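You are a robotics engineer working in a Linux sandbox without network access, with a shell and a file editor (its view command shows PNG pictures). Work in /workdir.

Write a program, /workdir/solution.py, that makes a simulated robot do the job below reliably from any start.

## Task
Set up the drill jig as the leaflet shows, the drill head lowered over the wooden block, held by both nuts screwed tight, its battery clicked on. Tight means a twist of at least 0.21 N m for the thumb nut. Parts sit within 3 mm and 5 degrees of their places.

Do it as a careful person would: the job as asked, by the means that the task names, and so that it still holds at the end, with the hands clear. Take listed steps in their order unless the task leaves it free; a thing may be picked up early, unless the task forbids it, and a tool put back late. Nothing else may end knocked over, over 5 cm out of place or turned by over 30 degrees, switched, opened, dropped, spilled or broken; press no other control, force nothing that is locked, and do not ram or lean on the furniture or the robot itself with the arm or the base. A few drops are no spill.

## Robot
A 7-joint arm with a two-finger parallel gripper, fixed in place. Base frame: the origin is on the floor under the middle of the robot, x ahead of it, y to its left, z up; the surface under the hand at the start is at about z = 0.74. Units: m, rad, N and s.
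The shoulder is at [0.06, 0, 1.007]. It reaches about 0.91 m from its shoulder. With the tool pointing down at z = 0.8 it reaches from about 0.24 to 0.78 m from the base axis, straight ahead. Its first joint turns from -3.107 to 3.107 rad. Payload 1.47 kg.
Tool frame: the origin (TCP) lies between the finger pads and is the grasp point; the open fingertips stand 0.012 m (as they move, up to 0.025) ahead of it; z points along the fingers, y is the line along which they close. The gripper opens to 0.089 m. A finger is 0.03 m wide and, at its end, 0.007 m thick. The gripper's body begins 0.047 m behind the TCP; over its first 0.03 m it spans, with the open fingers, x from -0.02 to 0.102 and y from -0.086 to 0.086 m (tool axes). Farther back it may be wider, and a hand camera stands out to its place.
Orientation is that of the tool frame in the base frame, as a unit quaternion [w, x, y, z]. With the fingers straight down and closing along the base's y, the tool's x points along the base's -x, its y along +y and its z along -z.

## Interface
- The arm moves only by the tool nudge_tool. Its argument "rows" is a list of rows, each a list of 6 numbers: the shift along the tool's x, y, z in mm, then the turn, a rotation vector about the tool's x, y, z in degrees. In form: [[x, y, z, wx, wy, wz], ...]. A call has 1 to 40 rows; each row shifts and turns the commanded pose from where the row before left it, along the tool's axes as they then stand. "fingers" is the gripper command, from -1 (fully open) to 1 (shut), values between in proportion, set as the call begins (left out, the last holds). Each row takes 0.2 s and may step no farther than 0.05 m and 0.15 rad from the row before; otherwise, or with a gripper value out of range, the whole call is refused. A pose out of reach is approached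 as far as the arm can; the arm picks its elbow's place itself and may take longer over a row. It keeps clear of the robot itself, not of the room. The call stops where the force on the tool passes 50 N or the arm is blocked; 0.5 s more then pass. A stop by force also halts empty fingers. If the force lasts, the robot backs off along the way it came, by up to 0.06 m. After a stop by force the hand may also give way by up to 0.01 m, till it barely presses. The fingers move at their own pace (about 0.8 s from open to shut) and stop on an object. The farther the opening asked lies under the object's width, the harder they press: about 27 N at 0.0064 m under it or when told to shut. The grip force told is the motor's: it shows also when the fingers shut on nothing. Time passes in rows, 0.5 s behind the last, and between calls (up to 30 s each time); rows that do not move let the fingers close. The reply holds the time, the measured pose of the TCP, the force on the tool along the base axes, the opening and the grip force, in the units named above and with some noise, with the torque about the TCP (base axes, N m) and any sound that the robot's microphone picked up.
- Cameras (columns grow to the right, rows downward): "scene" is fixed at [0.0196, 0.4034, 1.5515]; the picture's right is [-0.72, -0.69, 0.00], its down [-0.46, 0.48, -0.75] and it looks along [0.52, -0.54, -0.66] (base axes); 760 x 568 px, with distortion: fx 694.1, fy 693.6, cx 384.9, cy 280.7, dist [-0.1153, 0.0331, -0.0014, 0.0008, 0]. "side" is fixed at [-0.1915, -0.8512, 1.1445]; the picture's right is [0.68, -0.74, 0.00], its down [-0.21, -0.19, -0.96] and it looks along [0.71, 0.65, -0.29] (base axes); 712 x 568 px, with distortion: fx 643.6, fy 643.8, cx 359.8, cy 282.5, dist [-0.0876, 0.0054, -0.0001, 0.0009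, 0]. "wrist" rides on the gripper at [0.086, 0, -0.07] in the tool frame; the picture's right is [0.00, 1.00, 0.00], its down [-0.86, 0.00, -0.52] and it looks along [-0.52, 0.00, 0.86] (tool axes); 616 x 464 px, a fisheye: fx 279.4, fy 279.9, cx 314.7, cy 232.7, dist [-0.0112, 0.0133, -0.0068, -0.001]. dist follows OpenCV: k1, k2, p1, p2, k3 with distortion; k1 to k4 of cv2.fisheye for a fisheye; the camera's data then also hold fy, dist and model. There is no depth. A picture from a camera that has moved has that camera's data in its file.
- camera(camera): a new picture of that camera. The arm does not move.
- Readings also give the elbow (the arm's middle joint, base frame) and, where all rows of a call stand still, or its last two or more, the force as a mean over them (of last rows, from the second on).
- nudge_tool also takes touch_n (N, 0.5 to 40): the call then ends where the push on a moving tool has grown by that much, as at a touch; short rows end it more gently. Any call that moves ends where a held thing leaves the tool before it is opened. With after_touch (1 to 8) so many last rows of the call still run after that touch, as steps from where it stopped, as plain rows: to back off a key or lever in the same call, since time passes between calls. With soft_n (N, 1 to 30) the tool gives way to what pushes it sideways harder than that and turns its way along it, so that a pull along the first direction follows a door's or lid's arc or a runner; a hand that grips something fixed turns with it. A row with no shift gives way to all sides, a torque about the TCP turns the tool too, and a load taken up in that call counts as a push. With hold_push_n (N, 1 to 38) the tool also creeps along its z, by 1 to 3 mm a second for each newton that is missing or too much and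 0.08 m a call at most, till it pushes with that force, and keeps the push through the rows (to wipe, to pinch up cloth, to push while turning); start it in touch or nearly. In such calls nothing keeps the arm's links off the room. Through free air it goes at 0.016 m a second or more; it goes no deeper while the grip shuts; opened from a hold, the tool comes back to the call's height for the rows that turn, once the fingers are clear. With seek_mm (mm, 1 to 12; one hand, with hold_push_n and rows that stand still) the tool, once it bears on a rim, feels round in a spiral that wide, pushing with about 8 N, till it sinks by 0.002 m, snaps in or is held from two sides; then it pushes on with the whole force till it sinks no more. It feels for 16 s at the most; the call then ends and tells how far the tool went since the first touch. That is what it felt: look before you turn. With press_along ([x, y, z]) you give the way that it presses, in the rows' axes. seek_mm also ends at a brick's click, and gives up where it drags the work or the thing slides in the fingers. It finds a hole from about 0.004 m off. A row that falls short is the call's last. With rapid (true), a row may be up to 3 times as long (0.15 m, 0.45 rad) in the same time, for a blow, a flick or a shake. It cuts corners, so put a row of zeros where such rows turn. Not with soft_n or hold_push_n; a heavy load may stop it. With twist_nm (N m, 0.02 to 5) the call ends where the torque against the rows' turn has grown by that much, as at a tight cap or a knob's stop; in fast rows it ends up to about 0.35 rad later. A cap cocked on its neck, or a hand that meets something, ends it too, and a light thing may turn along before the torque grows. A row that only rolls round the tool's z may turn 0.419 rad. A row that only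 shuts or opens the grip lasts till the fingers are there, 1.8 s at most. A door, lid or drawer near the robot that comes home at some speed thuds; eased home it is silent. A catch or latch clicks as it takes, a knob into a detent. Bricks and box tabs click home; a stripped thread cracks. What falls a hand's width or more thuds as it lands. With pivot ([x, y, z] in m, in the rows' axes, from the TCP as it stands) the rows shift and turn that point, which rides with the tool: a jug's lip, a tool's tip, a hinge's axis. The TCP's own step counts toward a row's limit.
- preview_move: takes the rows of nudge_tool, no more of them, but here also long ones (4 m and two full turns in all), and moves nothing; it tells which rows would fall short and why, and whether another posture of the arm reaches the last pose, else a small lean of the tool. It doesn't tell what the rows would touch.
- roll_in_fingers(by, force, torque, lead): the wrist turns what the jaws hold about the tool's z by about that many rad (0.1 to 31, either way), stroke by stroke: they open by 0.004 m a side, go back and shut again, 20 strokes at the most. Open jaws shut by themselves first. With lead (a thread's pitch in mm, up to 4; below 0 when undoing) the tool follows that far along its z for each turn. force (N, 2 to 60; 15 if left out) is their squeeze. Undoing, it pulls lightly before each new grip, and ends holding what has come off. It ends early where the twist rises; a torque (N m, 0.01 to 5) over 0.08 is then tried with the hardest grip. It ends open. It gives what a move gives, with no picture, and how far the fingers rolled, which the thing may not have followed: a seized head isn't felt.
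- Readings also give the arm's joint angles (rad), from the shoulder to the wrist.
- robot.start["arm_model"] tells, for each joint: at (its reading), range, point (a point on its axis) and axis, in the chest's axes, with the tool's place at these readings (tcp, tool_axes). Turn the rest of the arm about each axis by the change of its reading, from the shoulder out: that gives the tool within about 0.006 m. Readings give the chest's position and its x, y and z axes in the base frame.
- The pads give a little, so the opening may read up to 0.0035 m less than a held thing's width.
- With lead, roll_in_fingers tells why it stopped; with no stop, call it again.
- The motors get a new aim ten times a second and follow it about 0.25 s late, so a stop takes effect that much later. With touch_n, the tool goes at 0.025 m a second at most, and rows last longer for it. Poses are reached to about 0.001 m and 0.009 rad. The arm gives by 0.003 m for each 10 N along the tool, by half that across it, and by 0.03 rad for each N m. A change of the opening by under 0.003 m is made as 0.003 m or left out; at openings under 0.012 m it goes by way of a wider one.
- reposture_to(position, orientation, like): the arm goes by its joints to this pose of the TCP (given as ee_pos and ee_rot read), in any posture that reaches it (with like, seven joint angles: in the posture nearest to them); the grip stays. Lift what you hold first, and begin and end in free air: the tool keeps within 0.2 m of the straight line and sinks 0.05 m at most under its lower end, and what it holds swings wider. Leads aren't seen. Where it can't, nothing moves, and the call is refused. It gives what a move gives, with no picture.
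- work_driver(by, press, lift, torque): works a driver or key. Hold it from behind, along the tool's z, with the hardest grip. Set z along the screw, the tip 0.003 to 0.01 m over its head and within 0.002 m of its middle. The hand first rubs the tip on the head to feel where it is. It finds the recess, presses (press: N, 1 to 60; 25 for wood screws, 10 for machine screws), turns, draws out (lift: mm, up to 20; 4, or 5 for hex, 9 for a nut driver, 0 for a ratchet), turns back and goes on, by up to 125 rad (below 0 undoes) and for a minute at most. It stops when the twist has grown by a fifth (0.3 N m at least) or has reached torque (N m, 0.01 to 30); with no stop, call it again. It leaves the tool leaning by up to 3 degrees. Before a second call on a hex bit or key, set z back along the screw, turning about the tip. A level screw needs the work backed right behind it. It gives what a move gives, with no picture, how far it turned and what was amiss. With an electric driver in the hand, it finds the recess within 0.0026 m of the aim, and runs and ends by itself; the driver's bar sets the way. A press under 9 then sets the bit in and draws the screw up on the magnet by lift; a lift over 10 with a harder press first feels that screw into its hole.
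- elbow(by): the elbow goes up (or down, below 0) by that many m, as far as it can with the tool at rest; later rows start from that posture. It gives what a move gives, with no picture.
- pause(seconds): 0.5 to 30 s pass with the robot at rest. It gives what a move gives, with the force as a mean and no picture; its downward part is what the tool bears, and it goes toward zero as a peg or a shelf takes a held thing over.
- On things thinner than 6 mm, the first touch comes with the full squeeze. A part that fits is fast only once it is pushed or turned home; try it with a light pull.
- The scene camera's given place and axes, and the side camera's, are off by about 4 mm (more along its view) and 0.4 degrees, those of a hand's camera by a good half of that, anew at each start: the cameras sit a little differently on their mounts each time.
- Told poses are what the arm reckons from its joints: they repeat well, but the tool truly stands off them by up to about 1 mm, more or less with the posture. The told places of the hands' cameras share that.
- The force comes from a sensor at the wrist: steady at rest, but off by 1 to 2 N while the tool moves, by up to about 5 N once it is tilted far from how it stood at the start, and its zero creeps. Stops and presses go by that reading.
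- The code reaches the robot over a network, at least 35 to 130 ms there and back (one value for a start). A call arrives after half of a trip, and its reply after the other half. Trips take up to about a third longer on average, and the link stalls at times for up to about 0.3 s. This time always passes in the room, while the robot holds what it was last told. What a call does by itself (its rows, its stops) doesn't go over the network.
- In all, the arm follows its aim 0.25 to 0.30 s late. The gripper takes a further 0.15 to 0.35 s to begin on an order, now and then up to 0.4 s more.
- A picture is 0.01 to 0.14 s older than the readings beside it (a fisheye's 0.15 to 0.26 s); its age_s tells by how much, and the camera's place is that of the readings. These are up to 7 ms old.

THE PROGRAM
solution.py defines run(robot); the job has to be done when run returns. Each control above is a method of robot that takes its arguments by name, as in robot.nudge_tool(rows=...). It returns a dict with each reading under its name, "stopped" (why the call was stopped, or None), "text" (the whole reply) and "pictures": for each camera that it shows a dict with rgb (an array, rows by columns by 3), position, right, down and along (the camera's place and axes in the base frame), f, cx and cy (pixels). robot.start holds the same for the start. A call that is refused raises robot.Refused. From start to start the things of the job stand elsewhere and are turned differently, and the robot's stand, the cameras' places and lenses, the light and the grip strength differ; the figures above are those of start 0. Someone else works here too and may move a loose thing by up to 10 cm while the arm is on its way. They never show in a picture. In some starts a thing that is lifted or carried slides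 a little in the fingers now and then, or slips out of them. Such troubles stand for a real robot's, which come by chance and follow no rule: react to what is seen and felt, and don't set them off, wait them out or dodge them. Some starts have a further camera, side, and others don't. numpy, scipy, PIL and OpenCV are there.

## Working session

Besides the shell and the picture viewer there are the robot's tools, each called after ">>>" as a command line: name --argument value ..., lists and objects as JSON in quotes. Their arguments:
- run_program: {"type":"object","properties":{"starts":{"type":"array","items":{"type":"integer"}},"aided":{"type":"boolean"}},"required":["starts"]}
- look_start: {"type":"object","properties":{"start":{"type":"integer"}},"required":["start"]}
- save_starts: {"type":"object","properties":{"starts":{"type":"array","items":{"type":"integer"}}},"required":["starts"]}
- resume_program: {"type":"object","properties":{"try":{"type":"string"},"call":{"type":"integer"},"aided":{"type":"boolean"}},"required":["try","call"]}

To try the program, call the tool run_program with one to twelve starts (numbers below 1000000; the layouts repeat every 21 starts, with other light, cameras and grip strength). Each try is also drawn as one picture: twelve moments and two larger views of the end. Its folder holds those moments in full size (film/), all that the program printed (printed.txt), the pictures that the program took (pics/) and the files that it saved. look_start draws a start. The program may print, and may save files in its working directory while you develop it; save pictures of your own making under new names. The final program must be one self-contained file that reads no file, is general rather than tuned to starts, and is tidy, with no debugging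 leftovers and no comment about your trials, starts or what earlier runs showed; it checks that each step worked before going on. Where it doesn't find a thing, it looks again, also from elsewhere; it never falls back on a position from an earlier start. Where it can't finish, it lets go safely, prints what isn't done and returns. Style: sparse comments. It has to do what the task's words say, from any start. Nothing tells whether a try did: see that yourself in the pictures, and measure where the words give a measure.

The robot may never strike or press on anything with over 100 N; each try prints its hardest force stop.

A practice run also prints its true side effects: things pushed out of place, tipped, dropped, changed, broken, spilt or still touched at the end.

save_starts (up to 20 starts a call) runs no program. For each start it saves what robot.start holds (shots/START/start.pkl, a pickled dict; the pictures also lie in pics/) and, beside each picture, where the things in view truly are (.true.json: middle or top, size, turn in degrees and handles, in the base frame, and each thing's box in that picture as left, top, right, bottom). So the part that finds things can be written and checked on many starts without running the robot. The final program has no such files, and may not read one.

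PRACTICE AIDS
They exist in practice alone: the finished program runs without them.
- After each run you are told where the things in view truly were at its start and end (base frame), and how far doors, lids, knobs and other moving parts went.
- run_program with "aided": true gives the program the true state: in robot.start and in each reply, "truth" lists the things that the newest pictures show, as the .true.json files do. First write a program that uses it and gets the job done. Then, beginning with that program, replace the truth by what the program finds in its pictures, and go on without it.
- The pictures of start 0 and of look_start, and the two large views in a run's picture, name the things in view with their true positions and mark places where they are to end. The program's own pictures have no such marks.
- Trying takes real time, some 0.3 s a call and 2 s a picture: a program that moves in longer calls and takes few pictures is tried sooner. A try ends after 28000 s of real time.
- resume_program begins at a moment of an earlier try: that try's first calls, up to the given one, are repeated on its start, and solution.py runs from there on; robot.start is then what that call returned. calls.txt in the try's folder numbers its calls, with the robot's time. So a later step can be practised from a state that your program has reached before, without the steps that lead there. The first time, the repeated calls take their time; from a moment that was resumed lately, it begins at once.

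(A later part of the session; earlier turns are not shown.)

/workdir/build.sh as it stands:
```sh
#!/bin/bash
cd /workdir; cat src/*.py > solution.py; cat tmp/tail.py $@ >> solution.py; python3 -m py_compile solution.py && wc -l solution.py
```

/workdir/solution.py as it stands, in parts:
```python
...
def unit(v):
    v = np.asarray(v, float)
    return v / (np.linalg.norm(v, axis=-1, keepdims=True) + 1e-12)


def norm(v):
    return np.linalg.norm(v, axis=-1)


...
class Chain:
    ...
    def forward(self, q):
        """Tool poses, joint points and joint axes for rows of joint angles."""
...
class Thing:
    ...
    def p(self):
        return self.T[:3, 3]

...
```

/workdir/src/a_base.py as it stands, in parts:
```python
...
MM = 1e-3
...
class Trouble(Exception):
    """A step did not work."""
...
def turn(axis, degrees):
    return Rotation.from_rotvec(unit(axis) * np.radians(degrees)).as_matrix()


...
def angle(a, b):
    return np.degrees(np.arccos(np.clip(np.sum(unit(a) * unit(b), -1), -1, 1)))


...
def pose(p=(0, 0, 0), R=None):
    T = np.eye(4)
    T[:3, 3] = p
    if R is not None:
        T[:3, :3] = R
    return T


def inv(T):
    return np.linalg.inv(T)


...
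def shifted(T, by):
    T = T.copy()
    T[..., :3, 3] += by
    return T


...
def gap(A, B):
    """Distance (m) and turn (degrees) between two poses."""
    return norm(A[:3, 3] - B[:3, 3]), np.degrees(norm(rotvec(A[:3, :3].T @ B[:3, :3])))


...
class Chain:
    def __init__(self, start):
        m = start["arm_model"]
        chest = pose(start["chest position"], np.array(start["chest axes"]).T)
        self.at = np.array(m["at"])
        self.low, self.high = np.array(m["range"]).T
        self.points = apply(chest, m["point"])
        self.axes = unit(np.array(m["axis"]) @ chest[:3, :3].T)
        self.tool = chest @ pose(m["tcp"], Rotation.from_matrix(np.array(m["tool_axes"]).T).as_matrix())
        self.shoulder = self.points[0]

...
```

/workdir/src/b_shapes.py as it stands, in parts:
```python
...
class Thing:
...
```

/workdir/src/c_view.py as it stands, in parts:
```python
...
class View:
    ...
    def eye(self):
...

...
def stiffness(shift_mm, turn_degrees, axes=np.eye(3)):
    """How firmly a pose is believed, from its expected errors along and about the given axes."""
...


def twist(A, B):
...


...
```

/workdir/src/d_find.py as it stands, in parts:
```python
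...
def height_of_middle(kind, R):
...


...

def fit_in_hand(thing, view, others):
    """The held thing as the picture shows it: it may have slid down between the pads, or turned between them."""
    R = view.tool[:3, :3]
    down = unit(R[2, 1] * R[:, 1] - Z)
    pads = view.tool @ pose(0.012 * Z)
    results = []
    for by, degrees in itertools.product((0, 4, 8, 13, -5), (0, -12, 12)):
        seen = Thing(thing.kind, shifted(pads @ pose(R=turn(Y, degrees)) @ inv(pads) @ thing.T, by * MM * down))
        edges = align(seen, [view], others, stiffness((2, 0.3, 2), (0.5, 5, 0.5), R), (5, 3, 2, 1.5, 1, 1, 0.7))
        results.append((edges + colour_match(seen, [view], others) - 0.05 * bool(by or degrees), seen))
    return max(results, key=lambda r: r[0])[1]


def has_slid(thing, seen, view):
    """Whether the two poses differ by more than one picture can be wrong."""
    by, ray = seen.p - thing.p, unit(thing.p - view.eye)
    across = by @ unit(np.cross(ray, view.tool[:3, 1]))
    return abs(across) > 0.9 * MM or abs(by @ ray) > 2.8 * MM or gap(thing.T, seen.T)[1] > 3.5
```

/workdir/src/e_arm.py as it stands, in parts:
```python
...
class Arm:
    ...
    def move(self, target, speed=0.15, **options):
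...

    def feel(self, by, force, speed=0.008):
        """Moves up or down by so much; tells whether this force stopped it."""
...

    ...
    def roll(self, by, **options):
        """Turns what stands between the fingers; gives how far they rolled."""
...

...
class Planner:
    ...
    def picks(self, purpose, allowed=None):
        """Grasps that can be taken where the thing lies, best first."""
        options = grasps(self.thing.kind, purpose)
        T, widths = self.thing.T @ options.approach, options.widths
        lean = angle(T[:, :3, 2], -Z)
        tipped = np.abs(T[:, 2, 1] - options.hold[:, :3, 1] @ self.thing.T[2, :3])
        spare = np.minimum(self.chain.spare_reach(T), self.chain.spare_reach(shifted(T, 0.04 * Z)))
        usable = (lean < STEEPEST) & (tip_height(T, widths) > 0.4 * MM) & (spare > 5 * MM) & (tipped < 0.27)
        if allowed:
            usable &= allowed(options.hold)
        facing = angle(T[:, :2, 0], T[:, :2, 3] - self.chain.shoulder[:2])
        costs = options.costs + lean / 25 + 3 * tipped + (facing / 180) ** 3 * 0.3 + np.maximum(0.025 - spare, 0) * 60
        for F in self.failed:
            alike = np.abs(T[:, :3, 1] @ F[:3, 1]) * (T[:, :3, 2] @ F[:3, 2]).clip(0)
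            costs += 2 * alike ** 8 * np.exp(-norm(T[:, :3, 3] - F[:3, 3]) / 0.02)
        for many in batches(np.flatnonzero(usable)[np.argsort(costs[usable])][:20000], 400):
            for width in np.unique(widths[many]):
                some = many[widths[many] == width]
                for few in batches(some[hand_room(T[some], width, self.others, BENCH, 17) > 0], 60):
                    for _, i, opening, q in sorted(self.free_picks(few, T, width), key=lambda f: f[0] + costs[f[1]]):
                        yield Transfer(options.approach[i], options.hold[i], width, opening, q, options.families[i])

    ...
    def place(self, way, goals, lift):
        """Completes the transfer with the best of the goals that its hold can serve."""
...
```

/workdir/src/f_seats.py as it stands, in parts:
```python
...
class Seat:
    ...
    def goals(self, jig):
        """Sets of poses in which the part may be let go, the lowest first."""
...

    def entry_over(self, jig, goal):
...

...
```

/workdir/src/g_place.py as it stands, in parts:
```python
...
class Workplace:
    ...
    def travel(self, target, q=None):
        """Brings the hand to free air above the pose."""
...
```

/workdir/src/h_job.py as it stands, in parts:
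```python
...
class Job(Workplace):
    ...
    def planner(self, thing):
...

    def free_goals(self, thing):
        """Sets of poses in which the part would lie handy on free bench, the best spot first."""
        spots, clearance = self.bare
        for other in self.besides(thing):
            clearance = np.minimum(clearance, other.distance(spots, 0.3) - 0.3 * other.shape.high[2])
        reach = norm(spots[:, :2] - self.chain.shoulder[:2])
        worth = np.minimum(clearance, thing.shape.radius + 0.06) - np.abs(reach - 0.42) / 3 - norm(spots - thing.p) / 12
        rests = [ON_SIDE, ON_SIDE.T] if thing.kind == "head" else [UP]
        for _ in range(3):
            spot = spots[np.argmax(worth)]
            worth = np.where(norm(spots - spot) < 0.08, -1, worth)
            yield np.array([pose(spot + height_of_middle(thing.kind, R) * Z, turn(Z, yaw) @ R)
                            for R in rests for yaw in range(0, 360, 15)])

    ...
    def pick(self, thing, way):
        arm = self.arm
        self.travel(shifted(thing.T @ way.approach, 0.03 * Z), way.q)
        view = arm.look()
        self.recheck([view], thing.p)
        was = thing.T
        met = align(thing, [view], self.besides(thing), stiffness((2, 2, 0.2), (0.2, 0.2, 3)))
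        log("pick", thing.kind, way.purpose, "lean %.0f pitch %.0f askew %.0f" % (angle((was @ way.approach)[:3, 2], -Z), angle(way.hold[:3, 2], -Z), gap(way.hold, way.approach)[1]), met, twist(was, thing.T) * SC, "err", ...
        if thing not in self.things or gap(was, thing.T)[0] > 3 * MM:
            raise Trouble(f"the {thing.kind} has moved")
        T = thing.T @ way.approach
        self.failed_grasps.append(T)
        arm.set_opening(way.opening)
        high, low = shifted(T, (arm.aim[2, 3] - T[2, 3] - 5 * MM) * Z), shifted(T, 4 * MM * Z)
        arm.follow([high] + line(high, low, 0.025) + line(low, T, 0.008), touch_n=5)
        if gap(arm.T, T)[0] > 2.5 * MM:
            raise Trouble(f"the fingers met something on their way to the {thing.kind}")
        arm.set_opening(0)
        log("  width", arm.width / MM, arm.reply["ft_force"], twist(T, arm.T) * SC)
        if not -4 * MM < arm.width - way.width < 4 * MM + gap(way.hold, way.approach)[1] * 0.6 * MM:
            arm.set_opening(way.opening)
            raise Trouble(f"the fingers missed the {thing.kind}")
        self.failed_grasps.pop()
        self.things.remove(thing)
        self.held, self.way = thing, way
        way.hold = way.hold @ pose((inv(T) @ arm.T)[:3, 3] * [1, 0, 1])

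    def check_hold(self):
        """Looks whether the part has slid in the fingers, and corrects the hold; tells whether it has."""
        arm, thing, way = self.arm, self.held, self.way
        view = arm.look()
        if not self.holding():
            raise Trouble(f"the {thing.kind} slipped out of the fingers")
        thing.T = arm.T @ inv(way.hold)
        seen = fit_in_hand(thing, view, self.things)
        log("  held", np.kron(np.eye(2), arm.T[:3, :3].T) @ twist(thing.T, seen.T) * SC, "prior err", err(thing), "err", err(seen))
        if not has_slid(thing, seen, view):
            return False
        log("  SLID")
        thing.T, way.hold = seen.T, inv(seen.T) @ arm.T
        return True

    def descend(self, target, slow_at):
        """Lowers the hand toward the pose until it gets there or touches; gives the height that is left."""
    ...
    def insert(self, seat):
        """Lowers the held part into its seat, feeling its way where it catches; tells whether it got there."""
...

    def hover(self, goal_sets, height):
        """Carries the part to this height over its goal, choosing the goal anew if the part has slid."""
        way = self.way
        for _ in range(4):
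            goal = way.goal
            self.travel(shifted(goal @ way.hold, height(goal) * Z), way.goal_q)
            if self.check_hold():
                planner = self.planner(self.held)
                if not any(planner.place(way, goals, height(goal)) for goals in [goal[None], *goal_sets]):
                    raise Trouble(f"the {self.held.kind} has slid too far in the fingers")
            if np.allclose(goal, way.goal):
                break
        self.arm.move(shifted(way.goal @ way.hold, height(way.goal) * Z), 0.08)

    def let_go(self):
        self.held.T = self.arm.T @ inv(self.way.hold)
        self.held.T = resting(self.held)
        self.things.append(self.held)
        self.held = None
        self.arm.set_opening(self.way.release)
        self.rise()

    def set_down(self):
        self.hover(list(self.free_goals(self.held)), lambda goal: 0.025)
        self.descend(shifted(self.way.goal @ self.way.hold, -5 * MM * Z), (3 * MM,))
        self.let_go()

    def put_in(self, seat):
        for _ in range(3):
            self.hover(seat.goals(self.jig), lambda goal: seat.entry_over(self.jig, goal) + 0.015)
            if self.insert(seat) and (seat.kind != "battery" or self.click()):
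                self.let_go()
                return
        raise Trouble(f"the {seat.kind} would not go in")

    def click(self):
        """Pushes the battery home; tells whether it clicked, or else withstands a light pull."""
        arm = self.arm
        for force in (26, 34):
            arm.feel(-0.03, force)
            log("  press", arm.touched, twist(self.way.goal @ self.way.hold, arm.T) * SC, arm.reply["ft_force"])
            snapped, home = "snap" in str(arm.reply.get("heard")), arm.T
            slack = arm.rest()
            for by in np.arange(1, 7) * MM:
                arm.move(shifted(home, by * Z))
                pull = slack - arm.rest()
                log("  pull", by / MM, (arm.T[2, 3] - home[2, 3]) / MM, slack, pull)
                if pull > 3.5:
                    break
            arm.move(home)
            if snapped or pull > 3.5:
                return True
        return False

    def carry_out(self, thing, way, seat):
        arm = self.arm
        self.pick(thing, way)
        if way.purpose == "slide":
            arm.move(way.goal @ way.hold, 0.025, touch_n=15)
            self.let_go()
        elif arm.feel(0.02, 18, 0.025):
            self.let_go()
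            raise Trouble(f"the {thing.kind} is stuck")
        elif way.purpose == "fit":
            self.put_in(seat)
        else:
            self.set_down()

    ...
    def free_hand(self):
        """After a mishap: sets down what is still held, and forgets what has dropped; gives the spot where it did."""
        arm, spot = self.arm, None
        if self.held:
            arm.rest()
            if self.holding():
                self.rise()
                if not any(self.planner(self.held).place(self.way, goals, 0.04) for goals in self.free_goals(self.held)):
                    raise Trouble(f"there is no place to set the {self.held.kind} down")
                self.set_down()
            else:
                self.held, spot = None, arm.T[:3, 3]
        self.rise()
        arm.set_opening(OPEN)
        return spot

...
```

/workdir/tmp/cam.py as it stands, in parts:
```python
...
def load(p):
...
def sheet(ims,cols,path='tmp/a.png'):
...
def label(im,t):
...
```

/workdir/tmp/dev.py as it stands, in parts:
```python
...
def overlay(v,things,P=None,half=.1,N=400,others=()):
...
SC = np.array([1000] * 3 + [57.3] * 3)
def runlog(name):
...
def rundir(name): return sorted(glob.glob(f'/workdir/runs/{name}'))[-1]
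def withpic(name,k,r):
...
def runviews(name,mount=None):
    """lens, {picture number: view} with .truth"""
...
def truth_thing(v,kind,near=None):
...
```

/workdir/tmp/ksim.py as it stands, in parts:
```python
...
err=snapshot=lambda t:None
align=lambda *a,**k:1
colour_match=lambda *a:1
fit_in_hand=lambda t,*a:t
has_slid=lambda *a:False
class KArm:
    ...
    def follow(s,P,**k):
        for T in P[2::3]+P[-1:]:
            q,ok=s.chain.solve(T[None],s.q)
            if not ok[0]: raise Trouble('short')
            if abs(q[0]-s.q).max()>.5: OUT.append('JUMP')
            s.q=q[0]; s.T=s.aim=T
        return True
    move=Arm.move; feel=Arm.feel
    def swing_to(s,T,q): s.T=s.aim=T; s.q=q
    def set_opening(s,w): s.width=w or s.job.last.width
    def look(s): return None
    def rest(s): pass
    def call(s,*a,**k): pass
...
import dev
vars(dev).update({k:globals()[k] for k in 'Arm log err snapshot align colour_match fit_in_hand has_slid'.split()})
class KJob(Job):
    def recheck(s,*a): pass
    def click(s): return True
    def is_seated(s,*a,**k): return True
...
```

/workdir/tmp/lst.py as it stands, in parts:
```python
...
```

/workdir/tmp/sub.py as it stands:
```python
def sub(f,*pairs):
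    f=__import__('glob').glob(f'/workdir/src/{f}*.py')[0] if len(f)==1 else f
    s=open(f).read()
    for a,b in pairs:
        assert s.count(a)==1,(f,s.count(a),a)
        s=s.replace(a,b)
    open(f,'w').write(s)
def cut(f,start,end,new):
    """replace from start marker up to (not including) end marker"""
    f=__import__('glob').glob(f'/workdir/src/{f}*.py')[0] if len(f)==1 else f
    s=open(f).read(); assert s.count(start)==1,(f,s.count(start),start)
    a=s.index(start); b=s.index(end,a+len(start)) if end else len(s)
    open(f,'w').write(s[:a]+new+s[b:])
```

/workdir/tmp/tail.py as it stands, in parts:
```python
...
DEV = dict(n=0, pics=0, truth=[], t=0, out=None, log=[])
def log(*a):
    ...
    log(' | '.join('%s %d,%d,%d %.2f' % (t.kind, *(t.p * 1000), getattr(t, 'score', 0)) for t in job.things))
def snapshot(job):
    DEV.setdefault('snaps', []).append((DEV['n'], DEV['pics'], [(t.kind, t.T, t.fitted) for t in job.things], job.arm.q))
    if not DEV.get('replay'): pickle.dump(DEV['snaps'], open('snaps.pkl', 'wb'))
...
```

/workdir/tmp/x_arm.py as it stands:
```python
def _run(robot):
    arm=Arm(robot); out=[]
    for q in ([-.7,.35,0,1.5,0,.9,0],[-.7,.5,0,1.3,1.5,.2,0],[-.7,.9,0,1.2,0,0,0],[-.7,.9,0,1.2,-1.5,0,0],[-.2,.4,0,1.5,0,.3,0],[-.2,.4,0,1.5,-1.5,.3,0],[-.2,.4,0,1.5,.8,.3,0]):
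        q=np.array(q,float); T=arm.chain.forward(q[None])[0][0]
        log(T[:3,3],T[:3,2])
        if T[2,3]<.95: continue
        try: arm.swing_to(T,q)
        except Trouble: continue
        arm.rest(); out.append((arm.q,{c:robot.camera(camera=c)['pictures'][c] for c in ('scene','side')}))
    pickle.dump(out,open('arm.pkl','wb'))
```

```bash
cd /workdir && export OMP_NUM_THREADS=1 OPENBLAS_NUM_THREADS=1 && cp solution.py tmp/sol014.py; for s in 23 28 38; do grep -E " press | pull | roll " runs/014_start$s/log.txt | cut -d' ' -f2- | cut -c1-90 | tail -n +4 | tr '\n' ';' | sed 's/  */ /g'; echo; done; cat > tmp/t5.py <<'E'
from dev import *
A=[]
for name in sys.argv[1:]:
    st,L=runlog(name); ch=Chain(st); q=np.array(st['joint angles'])
    for i,(n,k,r) in enumerate(L,1):
        if n=='camera': continue
        if n=='reposture_to':
            T,P,_=ch.forward(np.linspace(q,k['like'],30)); p=T[:,:3,3]; d=unit(p[-1]-p[0])
            A.append((isinstance(r,str),norm(p-np.linspace(p[0],p[-1],30)).max(),norm(np.cross(p-p[0],d)).max(),min(p[0,2],p[-1,2])-p[:,2].min(),norm(P[:,5]-ch.shoulder).min(),*k['like'][3:6]))
        if not isinstance(r,str): q=np.array(r['joint angles'])
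A=np.array(A); print(A[A[:,0]>0][[0,1,-2,-1]]); B=A[A[:,0]==0]; print(B.max(0),B.min(0)); print(B[np.argsort(B[:,4])[:5]]); print(B[np.argsort(-B[:,3])[:3]])
E
python3 tmp/t5.py 014_start25 014_start38 014_start22 014_start28 014_start23 012_start11; ls tmp/*.py
```

```text
 roll 17.45 [ 1.15 -0.87 3.64] [-0.1, -0.09, -0.01]; roll 16.06 [ 0.75 -0.47 1.04] [-0.16, -0.07, -0.02]; roll 4.62 [ 0.55 -0.67 1.24] [-0.14, -0.09, -0.01]; press True [ 1.02 -0.4 0.63 0.06 -0.67 0.14] [-0.1, 0.9, 0.9]; pull 1.0 0.0 -0.38 1.66; pull 2.0 0.0 -0.38 4.73;
 roll 17.45 [ 0.33 -0.35 5.08] [0.01, 0.02, 0.0]; roll 16.23 [ 0.33 -0.05 0.68] [0.0, 0.03, 0.01]; roll 4.83 [ 0.43 1.05 -0.62] [0.02, 0.03, 0.02]; press True [-0.47 -0.59 -0.31 -0.09 -0.93 0.15] [-2.8, 0.6, 0.7]; pull 1.0 0.0 0.91 -0.6; pull 2.0 0.0 0.91 0.92; pull 3.0 0.0 0.91 2.44; pull 4.0 0.0 0.91 3.94;
 roll 17.45 [0.58 0.03 4.48] [0.03, -0.14, 0.03]; roll 16.23 [ 0.28 -0.07 0.78] [0.02, -0.15, 0.03]; roll 4.87 [ 0.18 -0.57 -0.22] [0.02, -0.13, 0.02]; press True [ 0.59 -0.21 1.35 -0.13 -0.21 0.2 ] [-0.7, 1.0, -0.3]; pull 1.0 0.0 -0.46 2.54; pull 2.0 0.0 -0.46 5.46;
[[ 1.    0.16  0.14  0.    0.25  2.75 -0.78 -0.66]
 [ 1.    0.16  0.14  0.    0.25  2.76 -0.78 -0.66]
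 [ 1.    0.16  0.14  0.    0.25  2.76 -0.78 -0.66]
 [ 1.    0.1   0.1   0.    0.33  2.48  1.92  0.43]]
[0.   0.16 0.14 0.08 0.64 2.92 1.92 1.78] [ 0.    0.    0.    0.    0.2   0.73 -1.72 -0.51]
[[ 0.    0.01  0.01  0.    0.2   2.92  0.42  0.66]
 [ 0.    0.    0.    0.    0.2   2.92  0.41  0.67]
 [ 0.    0.06  0.06  0.    0.2   1.62  0.18  1.38]
 [ 0.    0.    0.    0.    0.22  2.88  0.02 -0.08]
 [ 0.    0.02  0.02  0.    0.22  2.23  0.22  0.74]]
[[ 0.    0.08  0.08  0.08  0.23  2.83 -0.15 -0.51]
 [ 0.    0.09  0.09  0.02  0.45  2.02  0.8   1.35]
 [ 0.    0.05  0.05  0.01  0.39  2.27  0.    0.17]]
tmp/calls.py
tmp/cam.py
tmp/dev.py
tmp/dim2.py
tmp/dims.py
tmp/e.py
tmp/findall.py
tmp/ksim.py
tmp/lst.py
tmp/plantest.py
tmp/sol014.py
tmp/sub.py
tmp/survey.py
tmp/t.py
tmp/t1.py
tmp/t2.py
tmp/t3.py
tmp/t4.py
tmp/t5.py
tmp/tail.py
tmp/x1.py
tmp/x_arm.py
```

```bash
cd /workdir && export OMP_NUM_THREADS=1 OPENBLAS_NUM_THREADS=1 && sed -n '245,250p' runs/014_start25/calls.txt | cut -c1-100; sed -n '324,329p' runs/014_start38/calls.txt | cut -c1-100; python3 - <<'E'
import pickle
K=[pickle.load(open(f'runs/014_start{s}/log.pkl','rb'))[1][i-1][1] for s,i in ((25,248),(38,327))]
open('tmp/x_ref.py','w').write('K='+repr(K)+'''
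def _run(robot):
    q=np.array(robot.start['joint angles']); k=K[int(q[0]<.4)]; print(q)
    ch=Chain(ST)
    def go(**k):
        try: r=robot.reposture_to(**k); print('ok',np.array(r['joint angles'])); return True
        except robot.Refused as e: print('no')
    go(**k)
    for s in np.linspace(q,k['like'],5)[1:]:
        T=ch.forward(s[None])[0][0]; go(position=T[:3,3].tolist(),orientation=np.roll(Rotation.from_matrix(T[:3,:3]).as_quat(),1).tolist(),like=s.tolist())
'''+'ST='+repr({k:v for k,v in pickle.load(open('shots/25/start.pkl','rb')).items() if k in('arm_model','chest position','chest axes')})+'\n')
E
./build.sh tmp/x_ref.py
```

```text
245 441.8 s nudge_tool
246 442.7 s nudge_tool
247 444.2 s reposture_to
248 445.4 s pause
249 446.8 s reposture_to
250 447.9 s pause
324 688.1 s nudge_tool
325 689.8 s nudge_tool
326 690.6 s nudge_tool
327 691.9 s pause
328 693.7 s reposture_to
329 694.8 s pause
1783 solution.py
```

>>> resume_program --try "014_start25" --call 247

```text
start 25: the program ran to its end; ended at 451 s after 5 calls; force stops 0; side effects: dj head is still touched; picture: runs/015_start25/film.png
truly, at the start (base frame, m): waste board middle [0.693, -0.183, 0.746], turned 172.0 degrees; wooden block middle [0.422, 0.24, 0.749], turned 23.0 degrees; stop pin middle [0.473, 0.022, 0.764], turned 7.0 degrees; depth sleeve middle [0.615, 0.28, 0.797], turned -90.0 degrees; thick washer middle [0.52, -0.285, 0.758], turned -90.0 degrees; stop pin middle [0.508, -0.239, 0.75], turned -50.0 degrees; depth sleeve middle [0.615, 0.22, 0.797], turned -90.0 degrees; thick washer middle [0.511, -0.352, 0.754], turned -86.0 degrees; small drill head middle [0.678, -0.45, 0.763], turned -41.0 degrees; thumb nut middle [0.499, -0.41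, 0.756], turned 163.0 degrees; thumb nut middle [0.46, -0.357, 0.748], turned 65.0 degrees; battery pack middle [0.421, -0.218, 0.757], turned 135.0 degrees
truly, at the end (base frame, m): waste board middle [0.535, -0.1, 0.762], turned 90.0 degrees; wooden block middle [0.535, -0.1, 0.777], turned -90.0 degrees; stop pin middle [0.502, -0.065, 0.768], turned 71.0 degrees; depth sleeve middle [0.535, -0.178, 0.805], turned -134.0 degrees; thick washer middle [0.52, -0.285, 0.758], turned -90.0 degrees; stop pin middle [0.502, -0.135, 0.768], turned 51.0 degrees; depth sleeve middle [0.535, -0.022, 0.805], turned -120.0 degrees; thick washer middle [0.511, -0.352, 0.754], turned -86.0 degrees; small drill head middle [0.539, -0.101, 1.049], turned 89.0 degrees; thumb nut middle [0.499, -0.41, 0.756], turned 163.0 degrees; thumb nut middle [0.46, -0.357, 0.748], turned 65.0 degrees; battery pack middle [0.421, -0.218, 0.757], turned 135.0 degrees
[0.54 0.48 0.03 1.67 0.01 1.39 0.04]
no
ok [ 0.31  0.28 -0.01  1.94 -0.18  0.89  0.12]
ok [ 0.18  0.07 -0.16  2.21 -0.36  0.37  0.19]
ok [-0.2  -0.14 -0.05  2.48 -0.59 -0.14  0.31]
ok [-0.39 -0.34 -0.14  2.75 -0.78 -0.65  0.37]
```

```bash
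cd /workdir && export OMP_NUM_THREADS=1 OPENBLAS_NUM_THREADS=1 && cat > tmp/replay.py <<'E'
import sys,os,pickle,dev
src=open(sys.argv[1]).read()
for name in sys.argv[2:]:
    ns={'__name__':'s'}; exec(compile(src,'s','exec'),ns); D=ns['DEV']; D['replay']=1; D['out']=open(os.devnull,'w')
    st,L=dev.runlog(name); it=iter(L); H=[]
    class R:
        start=dev.withpic(name,0,st)
        class Refused(Exception): pass
        def __getattr__(s,n):
            def f(**k):
                m,_,r=next(it); assert m==n,(m,n,D['n'])
                if isinstance(r,str): raise R.Refused(r)
                return dev.withpic(name,D['pics']+1,r) if n=='camera' else r
            return f
    f0=ns['fit_in_hand']
    def f1(t,v,o): H.append((D['pics'],t.kind,t.T,[(x.kind,x.T) for x in o])); return f0(t,v,o)
    ns['fit_in_hand']=f1; ns['run'](R()); pickle.dump(H,open(dev.rundir(name)+'/held.pkl','wb')); print(name,len(H))
E
(python3 tmp/replay.py tmp/sol014.py 014_start22 014_start23 014_start36 > tmp/k1.txt 2>&1 &); python3 tmp/replay.py tmp/sol014.py 014_start25 014_start28 | grep -v "^[SN]"; sleep 60; cat tmp/k1.txt | grep -v "^[SN]"
```

```text
014_start25 12
The drill jig is set up.
014_start28 13
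```

```bash
cd /workdir && export OMP_NUM_THREADS=1 OPENBLAS_NUM_THREADS=1 && while pgrep -f replay.py >/dev/null; do sleep 3; done; cat > tmp/held.py <<'E'
from dev import *
ims=[]
for name in sys.argv[1:]:
    lens,V=runviews(name)
    for pic,kind,T,O in pickle.load(open(rundir(name)+'/held.pkl','rb')):
        v=V[pic]; t=Thing(kind,T); O=[Thing(*o) for o in O]
        try: tr=truth_thing(v,kind,t.p)
        except ValueError: continue
        seen=fit_in_hand(t,v,O); R=np.kron(np.eye(2),v.tool[:3,:3].T); sl=has_slid(t,seen,v)
        tl=lambda T:angle(T[:3,2],Z)
        if sl or norm(tr.p-t.p)>.0018 or abs(tl(tr.T)-tl(t.T))>4 and tl(tr.T)>0:
            print(name[-2:],pic,kind,'SLID' if sl else '----','true',(R[:3,:3]@(tr.p-t.p)*1e3).round(1),'seen',(R@twist(t.T,seen.T)*SC).round(1),'tilt prior/seen/true %.0f %.0f %.0f'%(tl(t.T),tl(seen.T),tl(tr.T)))
            ims.append(cam.label(overlay(v,[seen],t.p,min(t.shape.radius*1.5,.07),250),f'{name[-2:]} {pic}'))
if ims: cam.sheet(ims[:15],5)
E
python3 tmp/held.py 014_start22 014_start23 014_start36 014_start25 014_start28
```

```text
22 49 washer SLID true [-0.2 -0.4  0.2] seen [ -0.4   0.   -0.2  -0.  -12.4  -0. ] tilt prior/seen/true 0 12 3
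22 54 washer SLID true [-0.5 -0.1  0.3] seen [-1.7  0.3  1.   0.  -7.1  0. ] tilt prior/seen/true 0 7 1
22 55 washer SLID true [ 1.2 -0.4 -1.7] seen [ 3.8  0.3 -3.3  0.   1.7  0. ] tilt prior/seen/true 0 2 7
22 66 nut SLID true [-0.3 -0.2  0.5] seen [ 0.4  0.2 -0.3 -0.   4.7 -0. ] tilt prior/seen/true 0 5 2
22 72 battery SLID true [ 0.5 -0.4  2.8] seen [ 2.7 -0.   1.8  0.9  9.4 -1.4] tilt prior/seen/true 0 9 0
22 76 battery SLID true [0.3 0.1 1.1] seen [-2.1 -0.1  3.2  0.   6.7  0.1] tilt prior/seen/true 0 7 5
22 77 battery ---- true [ 2.1  0.5 -2. ] seen [-0.  -0.1 -0.   0.1  0.4 -0. ] tilt prior/seen/true 0 1 1
22 84 battery SLID true [ 3.9 -0.4  1. ] seen [ 1.8  0.1  2.1  0.2  5.7 -0.2] tilt prior/seen/true 0 5 4
23 24 board ---- true [0.8 0.3 0.6] seen [-0.6  0.1  1.2 -0.4 -0.2 -0.1] tilt prior/seen/true 0 0 7
23 43 sleeve SLID true [1.  0.2 3.3] seen [-0.1 -0.2  3.5  0.1  0.7 -0. ] tilt prior/seen/true 0 1 1
23 63 nut SLID true [0.6 0.8 3.8] seen [ 0.7 -0.1  2.3 -0.   2.5  0. ] tilt prior/seen/true 0 3 0
23 75 battery SLID true [0.6 0.2 4.6] seen [-0.2 -0.2  4.7 -0.1  0.5 -0. ] tilt prior/seen/true 0 1 0
25 67 head SLID true [ 0.9 -0.3 -0.6] seen [-0.1  0.  -1.3  0.5  0.5 -0.1] tilt prior/seen/true 90 90 90
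28 68 nut ---- true [ 1.4 -0.  -0.1] seen [-0.1  0.4  0.4  0.  -3.1  0.1] tilt prior/seen/true 0 3 5
```

View /workdir/tmp/a.png

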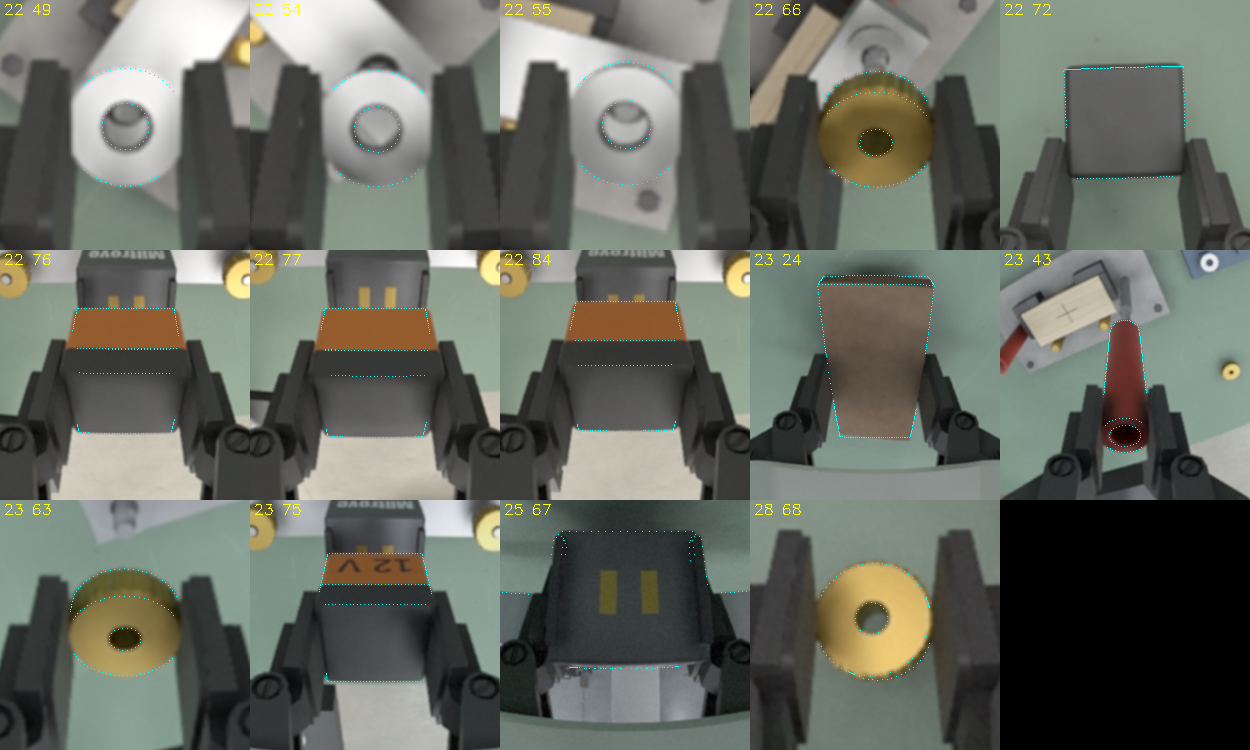

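```bash
cd /workdir && export OMP_NUM_THREADS=1 OPENBLAS_NUM_THREADS=1 && cat > tmp/e.py <<'E'
from sub import *
cut('d','def fit_in_hand',None,'''def fit_in_hand(thing, view, others):
    """The held thing's pose if the picture shows that it has slid or turned between the pads, else None."""
    R = view.tool[:3, :3]
    down = unit(R[2, 1] * R[:, 1] - Z)
    axes, pads = np.stack([np.cross(R[:, 1], down), R[:, 1], down], 1), view.tool @ pose(0.012 * Z)

    def fit(T, belief, handicap):
        seen = Thing(thing.kind, T)
        edges = align(seen, [view], others, belief, (4, 2.5, 1.5, 1, 1, 0.7))
        return edges + colour_match(seen, [view], others) - handicap, seen.T

    fits = [fit(thing.T, stiffness(0.15, 0.3), 0)]
    for by, degrees in itertools.product((0, 3, 6, 10, 15, -4), (0, -12, 12)):
        T = shifted(pads @ pose(R=turn(Y, degrees)) @ inv(pads) @ thing.T, by * MM * down)
        fits.append(fit(T, stiffness((1, 0.3, 1.5), (0.3, 2, 0.3), axes), 0.08 + 0.03 * (by < 0) + 0.1 * bool(degrees)))
        if not degrees:
            fits.append(fit(T, stiffness((0.3, 0.3, 1.5), 0.3, axes), 0.03 + 0.03 * (by < 0)))
    seen = max(fits, key=lambda f: f[0])[1]
    by, ray = seen[:3, 3] - thing.p, unit(thing.p - view.eye)
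    across = by @ unit(np.cross(ray, R[:, 1]))
    return seen if abs(across) > 0.9 * MM or abs(by @ ray) > 2.5 * MM or gap(thing.T, seen)[1] > 4 else None
''')
sub('h',('''        log("  held", np.kron(np.eye(2), arm.T[:3, :3].T) @ twist(thing.T, seen.T) * SC, "prior err", err(thing), "err", err(seen))
        if not has_slid(thing, seen, view):
            return False
        log("  SLID")
        thing.T, way.hold = seen.T, inv(seen.T) @ arm.T
''','''        log_held(self, thing)
        if seen is None:
            return False
        log("  SLID", thing.kind, twist(thing.T, seen) * SC, "prior err", err(thing), "err", err(Thing(thing.kind, seen)))
        thing.T, way.hold = seen, inv(seen) @ arm.T
'''))
sub('tmp/tail.py',("def snapshot(job):",'''def log_held(job, t):
    log('  held err', err(t))
    DEV.setdefault('held', []).append((DEV['pics'], t.kind, t.T, [(x.kind, x.T) for x in job.things]))
    if not DEV.get('replay'): pickle.dump(DEV['held'], open('held.pkl', 'wb'))
def snapshot(job):'''))
sub('tmp/ksim.py',("fit_in_hand=lambda t,*a:t\nhas_slid=lambda *a:False","fit_in_hand=log_held=lambda *a:None"),("fit_in_hand has_slid'","fit_in_hand log_held'"))
E
python3 tmp/e.py; cat > tmp/held.py <<'E'
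from dev import *
S={}
for name in sys.argv[1:]:
    lens,V=runviews(name)
    for pic,kind,T,O in pickle.load(open(rundir(name)+'/held.pkl','rb')):
        if name=='014_start22' and (kind=='battery' or pic==55): continue
        v=V[pic]; O=[Thing(*o) for o in O]
        try: tr=truth_thing(v,kind,T[:3,3])
        except ValueError: continue
        pads=v.tool@pose(.012*Z)
        for case,P in (('as is',T),('3mm',shifted(T,.003*Z)),('7mm z',shifted(T,-.007*v.tool[:3,2])),('10deg',pads@pose(R=turn(Y,10*(-1)**pic))@inv(pads)@T)):
            s=fit_in_hand(Thing(kind,P),v,O); F=P if s is None else s
            S.setdefault(kind,{}).setdefault(case,[]).append('%s%.0f/%.0f'%('' if s is None else '*',norm(F[:3,3]-tr.p)*1e3,gap(F,T)[1]))
for k in S: print(k,*['| %s: %s'%(c,' '.join(x)) for c,x in S[k].items()])
E
(python3 tmp/held.py 014_start22 014_start23 014_start36 > tmp/k1.txt 2>&1 &); python3 tmp/held.py 014_start25 014_start28;  while pgrep -f held.py >/dev/null; do sleep 3; done; cat tmp/k1.txt
```

```text
pin | as is: 0/0 1/0 1/0 1/0 | 3mm: *0/0 *1/0 *1/0 *1/0 | 7mm z: *0/0 *13/0 *1/0 *1/0 | 10deg: *1/1 *1/0 *1/0 *1/1
board | as is: 0/0 1/0 | 3mm: *0/0 *1/0 | 7mm z: *0/0 *1/0 | 10deg: *0/0 *1/0
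block | as is: 1/0 1/0 | 3mm: *1/0 *1/0 | 7mm z: *2/0 *0/0 | 10deg: *1/0 *1/0
sleeve | as is: 1/0 1/0 1/0 0/0 | 3mm: *1/0 *0/0 *1/0 *0/0 | 7mm z: *1/0 *0/0 *1/0 *1/0 | 10deg: *1/0 *1/0 *1/0 *1/0
head | as is: 0/0 1/0 1/0 1/0 *1/0 1/0 1/0 | 3mm: *1/0 *1/1 *1/0 *1/1 *1/0 *1/0 *1/0 | 7mm z: *1/0 *1/1 *1/1 *0/1 *1/1 *1/1 *1/1 | 10deg: *1/0 *1/2 *1/8 *1/6 *1/2 *1/2 *1/1
washer | as is: 1/0 1/0 | 3mm: 3/0 *1/0 | 7mm z: *5/0 *1/0 | 10deg: 2/10 *1/1
nut | as is: 0/0 1/0 1/0 | 3mm: *1/2 *2/2 *2/2 | 7mm z: *1/2 *2/11 *2/2 | 10deg: *2/3 *2/3 *2/3
battery | as is: 1/0 | 3mm: *1/0 | 7mm z: *1/0 | 10deg: *1/1
pin | as is: 1/0 1/0 1/0 1/0 1/0 1/0 | 3mm: *1/0 *1/0 *1/0 *1/0 *1/0 *1/0 | 7mm z: *1/0 *1/0 *1/0 *1/0 *1/0 *1/0 | 10deg: *1/0 *1/1 *2/0 *2/1 *1/1 *1/1
board | as is: 0/0 1/0 1/0 1/0 | 3mm: *1/0 *1/0 *1/0 *1/0 | 7mm z: *0/0 *1/0 *1/0 *1/0 | 10deg: *1/0 *2/1 *1/0 *1/0
block | as is: 1/0 1/0 | 3mm: *0/0 *1/0 | 7mm z: *0/1 *1/0 | 10deg: *0/0 *1/0
sleeve | as is: 1/0 1/0 1/0 *2/0 | 3mm: *1/0 *0/2 *1/0 *1/0 | 7mm z: *1/0 *1/2 *1/0 *1/0 | 10deg: *0/0 *1/3 *1/0 *1/1
head | as is: 1/0 2/0 | 3mm: *0/0 *2/1 | 7mm z: *0/1 *2/1 | 10deg: *0/0 *2/1
washer | as is: 1/0 1/0 1/0 0/0 | 3mm: *1/0 3/0 *1/0 *1/0 | 7mm z: *10/12 *3/0 *1/0 *1/0 | 10deg: *1/10 *6/10 *3/4 *1/1
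nut | as is: 1/0 1/0 *1/2 0/0 | 3mm: *1/0 *0/0 *1/2 *0/3 | 7mm z: *1/0 *1/1 *2/2 *1/3 | 10deg: *2/2 *2/6 *2/2 *0/2
battery | as is: *1/0 | 3mm: *1/0 | 7mm z: *1/0 | 10deg: *5/10
```

```bash
cd /workdir && export OMP_NUM_THREADS=1 OPENBLAS_NUM_THREADS=1 && cat > tmp/e.py <<'E'
from sub import *
cut('e','    def swing_to(','    def set_opening','''    def swing_to(self, target, q, splits=3):
        """Goes by the joints to this posture, in shorter legs if the robot finds no way."""
        quaternion = np.roll(Rotation.from_matrix(target[:3, :3]).as_quat(), 1)
        try:
            self.call("reposture_to", position=target[:3, 3].tolist(), orientation=quaternion.tolist(), like=q.tolist())
        except Trouble:
            if not splits:
                raise
            halfway = (self.q + q) / 2
            self.swing_to(self.chain.forward(halfway[None])[0][0], halfway, splits - 1)
            self.swing_to(target, q, splits - 1)
        if self.stopped:
            raise Trouble(self.stopped.split(";")[0])
        self.aim = target

''')
sub('e',('''        if allowed:
            usable &= allowed(options.hold)
''','''        if allowed:
            usable &= allowed(options.hold)
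        if purpose == "fit":
            lean += 2 * np.maximum(angle(options.hold[:, :3, 2], -Z) - 40, 0)
'''))
sub('h',('''        if not -4 * MM < arm.width - way.width < 4 * MM + gap(way.hold, way.approach)[1] * 0.6 * MM:
''','''        if not way.width - 4 * MM < arm.width < (way.width + 4 * MM if way.purpose == "fit" else way.opening - 3 * MM):
'''),
('''        way.hold = way.hold @ pose((inv(T) @ arm.T)[:3, 3] * [1, 0, 1])
''','''        way.hold = way.hold @ pose((inv(T) @ arm.T)[:3, 3] * [1, 0, 1])
        # The battery is nearly square, and the fingers tell its sides apart better than the camera.
        if thing.kind == "battery" and way.purpose == "fit" and (arm.width > 41 * MM) != (way.width > 41 * MM):
            log("  QUARTER")
            way.hold, way.width = pose(R=turn(Z, 90)) @ way.hold, arm.width
'''),
('''            yield np.array([pose(spot + height_of_middle(thing.kind, R) * Z, turn(Z, yaw) @ R)
                            for R in rests for yaw in range(0, 360, 15)])''','''            yield np.array([pose(spot + (height_of_middle(thing.kind, R) + lifted) * Z, turn(Z, yaw) @ R)
                            for R in rests for yaw in range(0, 360, 15)])'''),
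("def free_goals(self, thing):","def free_goals(self, thing, lifted=0.0):"),
)
cut('h','    def hover(','    def let_go','''    def aim_at(self, goal_sets, lift):
        if not any(self.planner(self.held).place(self.way, goals, lift) for goals in goal_sets):
            raise Trouble(f"the {self.held.kind} sits too badly in the fingers")

    def hover(self, seat):
        """Carries the part to just over where it meets the jig, aiming anew if it has slid."""
        way, lift = self.way, seat.entry + 0.02
        self.aim_at(seat.goals(self.jig), lift)
        for _ in range(4):
            goal = way.goal
            self.travel(shifted(goal @ way.hold, (seat.entry_over(self.jig, goal) + 0.015) * Z), way.goal_q)
            if self.check_hold():
                self.aim_at([goal[None], *seat.goals(self.jig)], lift)
            if np.allclose(goal, way.goal):
                self.arm.move(shifted(goal @ way.hold, (seat.entry_over(self.jig, goal) + 0.015) * Z), 0.08)
                return
        raise Trouble(f"the {seat.kind} keeps sliding in the fingers")

''')
cut('h','    def set_down(','    def carry_out','''    def set_down(self):
        way = self.way
        self.travel(shifted(way.goal @ way.hold, 0.03 * Z), way.goal_q)
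        self.descend(shifted(way.goal @ way.hold, -0.02 * Z), (0.02,))
        self.let_go()

    def put_in(self, seat):
        for _ in range(3):
            self.hover(seat)
            hanging = self.arm.rest()
            if self.insert(seat) and (seat.kind != "battery" or self.click(hanging)):
                self.let_go()
                return
        raise Trouble(f"the {seat.kind} would not go in")

    def click(self, hanging):
        """Pushes the battery home; tells whether it then withstands a light pull."""
        arm = self.arm
        start = arm.aim
        for force in (26, 32):
            if not arm.feel(-0.03, force):
                arm.move(start, 0.03)
            log("  press", arm.touched, twist(self.way.goal @ self.way.hold, arm.T) * SC, arm.reply["ft_force"])
            home = arm.T
            for by in np.arange(1, 9) * MM:
                arm.move(shifted(home, by * Z))
                pull, risen = hanging - arm.rest(), arm.T[2, 3] - home[2, 3]
                log("  pull", by / MM, risen / MM, hanging, pull)
                if pull > 2 or risen > 2 * MM:
                    break
            arm.move(home)
            if pull > 2:
                return True
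        return False

''')
sub('h',('''                if not any(self.planner(self.held).place(self.way, goals, 0.04) for goals in self.free_goals(self.held)):
                    raise Trouble(f"there is no place to set the {self.held.kind} down")
''','''                self.aim_at([*self.free_goals(self.held), *self.free_goals(self.held, 0.015)], 0.04)
'''))
sub('tmp/ksim.py',("def click(s)","def click(s,*a)"))
E
python3 tmp/e.py; export ONLY=head; (timeout 550 python3 tmp/ksim.py 0 3 4 5 6 7 9 > tmp/k1.txt 2>&1 &) ; timeout 550 python3 tmp/ksim.py 10 11 12 14 15 17 20 > tmp/k2.txt 2>&1; cat tmp/k1.txt tmp/k2.txt | sed 's/\[sp[^]]*\]\]//g'; ./build.sh
```

```text
0 hea:30/60/0
3  heaS:8/97/0  heaF:0/90/0 hea:45/45/0 JUMP (30s)
4  heaS:45/90/7 hea:23/60/0 (25s)
5 hea:53/38/0
6  heaF:7/90/7 hea:45/45/0 JUMP
7 hea:68/23/0
9 hea:59/23/0
10  heaF:16/105/0 hea:45/45/0 JUMP JUMP
11  heaF:15/105/0 hea:45/45/0 JUMP
12 hea:30/60/0
14  heaS:8/90/0 hea:30/60/0 (22s)
15  heaF:53/38/7 hea:45/45/0 JUMP
17  heaS:30/120/0  heaF:15/105/0 hea:45/45/0 (39s)
20 hea:46/38/0
1799 solution.py
```

```bash
cd /workdir && export OMP_NUM_THREADS=1 OPENBLAS_NUM_THREADS=1 && sed -i "s/OUT.append('JUMP')/OUT.append('JUMP%s%s'%(s.q.round(1),q[0].round(1)))/" tmp/ksim.py; ONLY=head python3 tmp/ksim.py 10 11 | sed 's/\[sp[^]]*\]\]//g'
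```

```text
10  heaF:16/105/0 hea:45/45/0 JUMP[-0.3  0.  -0.1  2.3 -1.8 -0.3  1.6][-0.3  0.  -0.1  2.5 -1.2 -0.3  0.9] JUMP[-0.2  0.  -0.1  2.6 -0.7 -0.3  0.5][ 0.3 -0.2 -0.3  2.6  0.3 -0.  -0.4]
11  heaF:15/105/0 hea:45/45/0 JUMP[-0.  -0.1 -0.1  2.5  1.9  0.1 -2. ][-0.1 -0.3 -0.1  2.6  0.9  0.1 -1. ]
```

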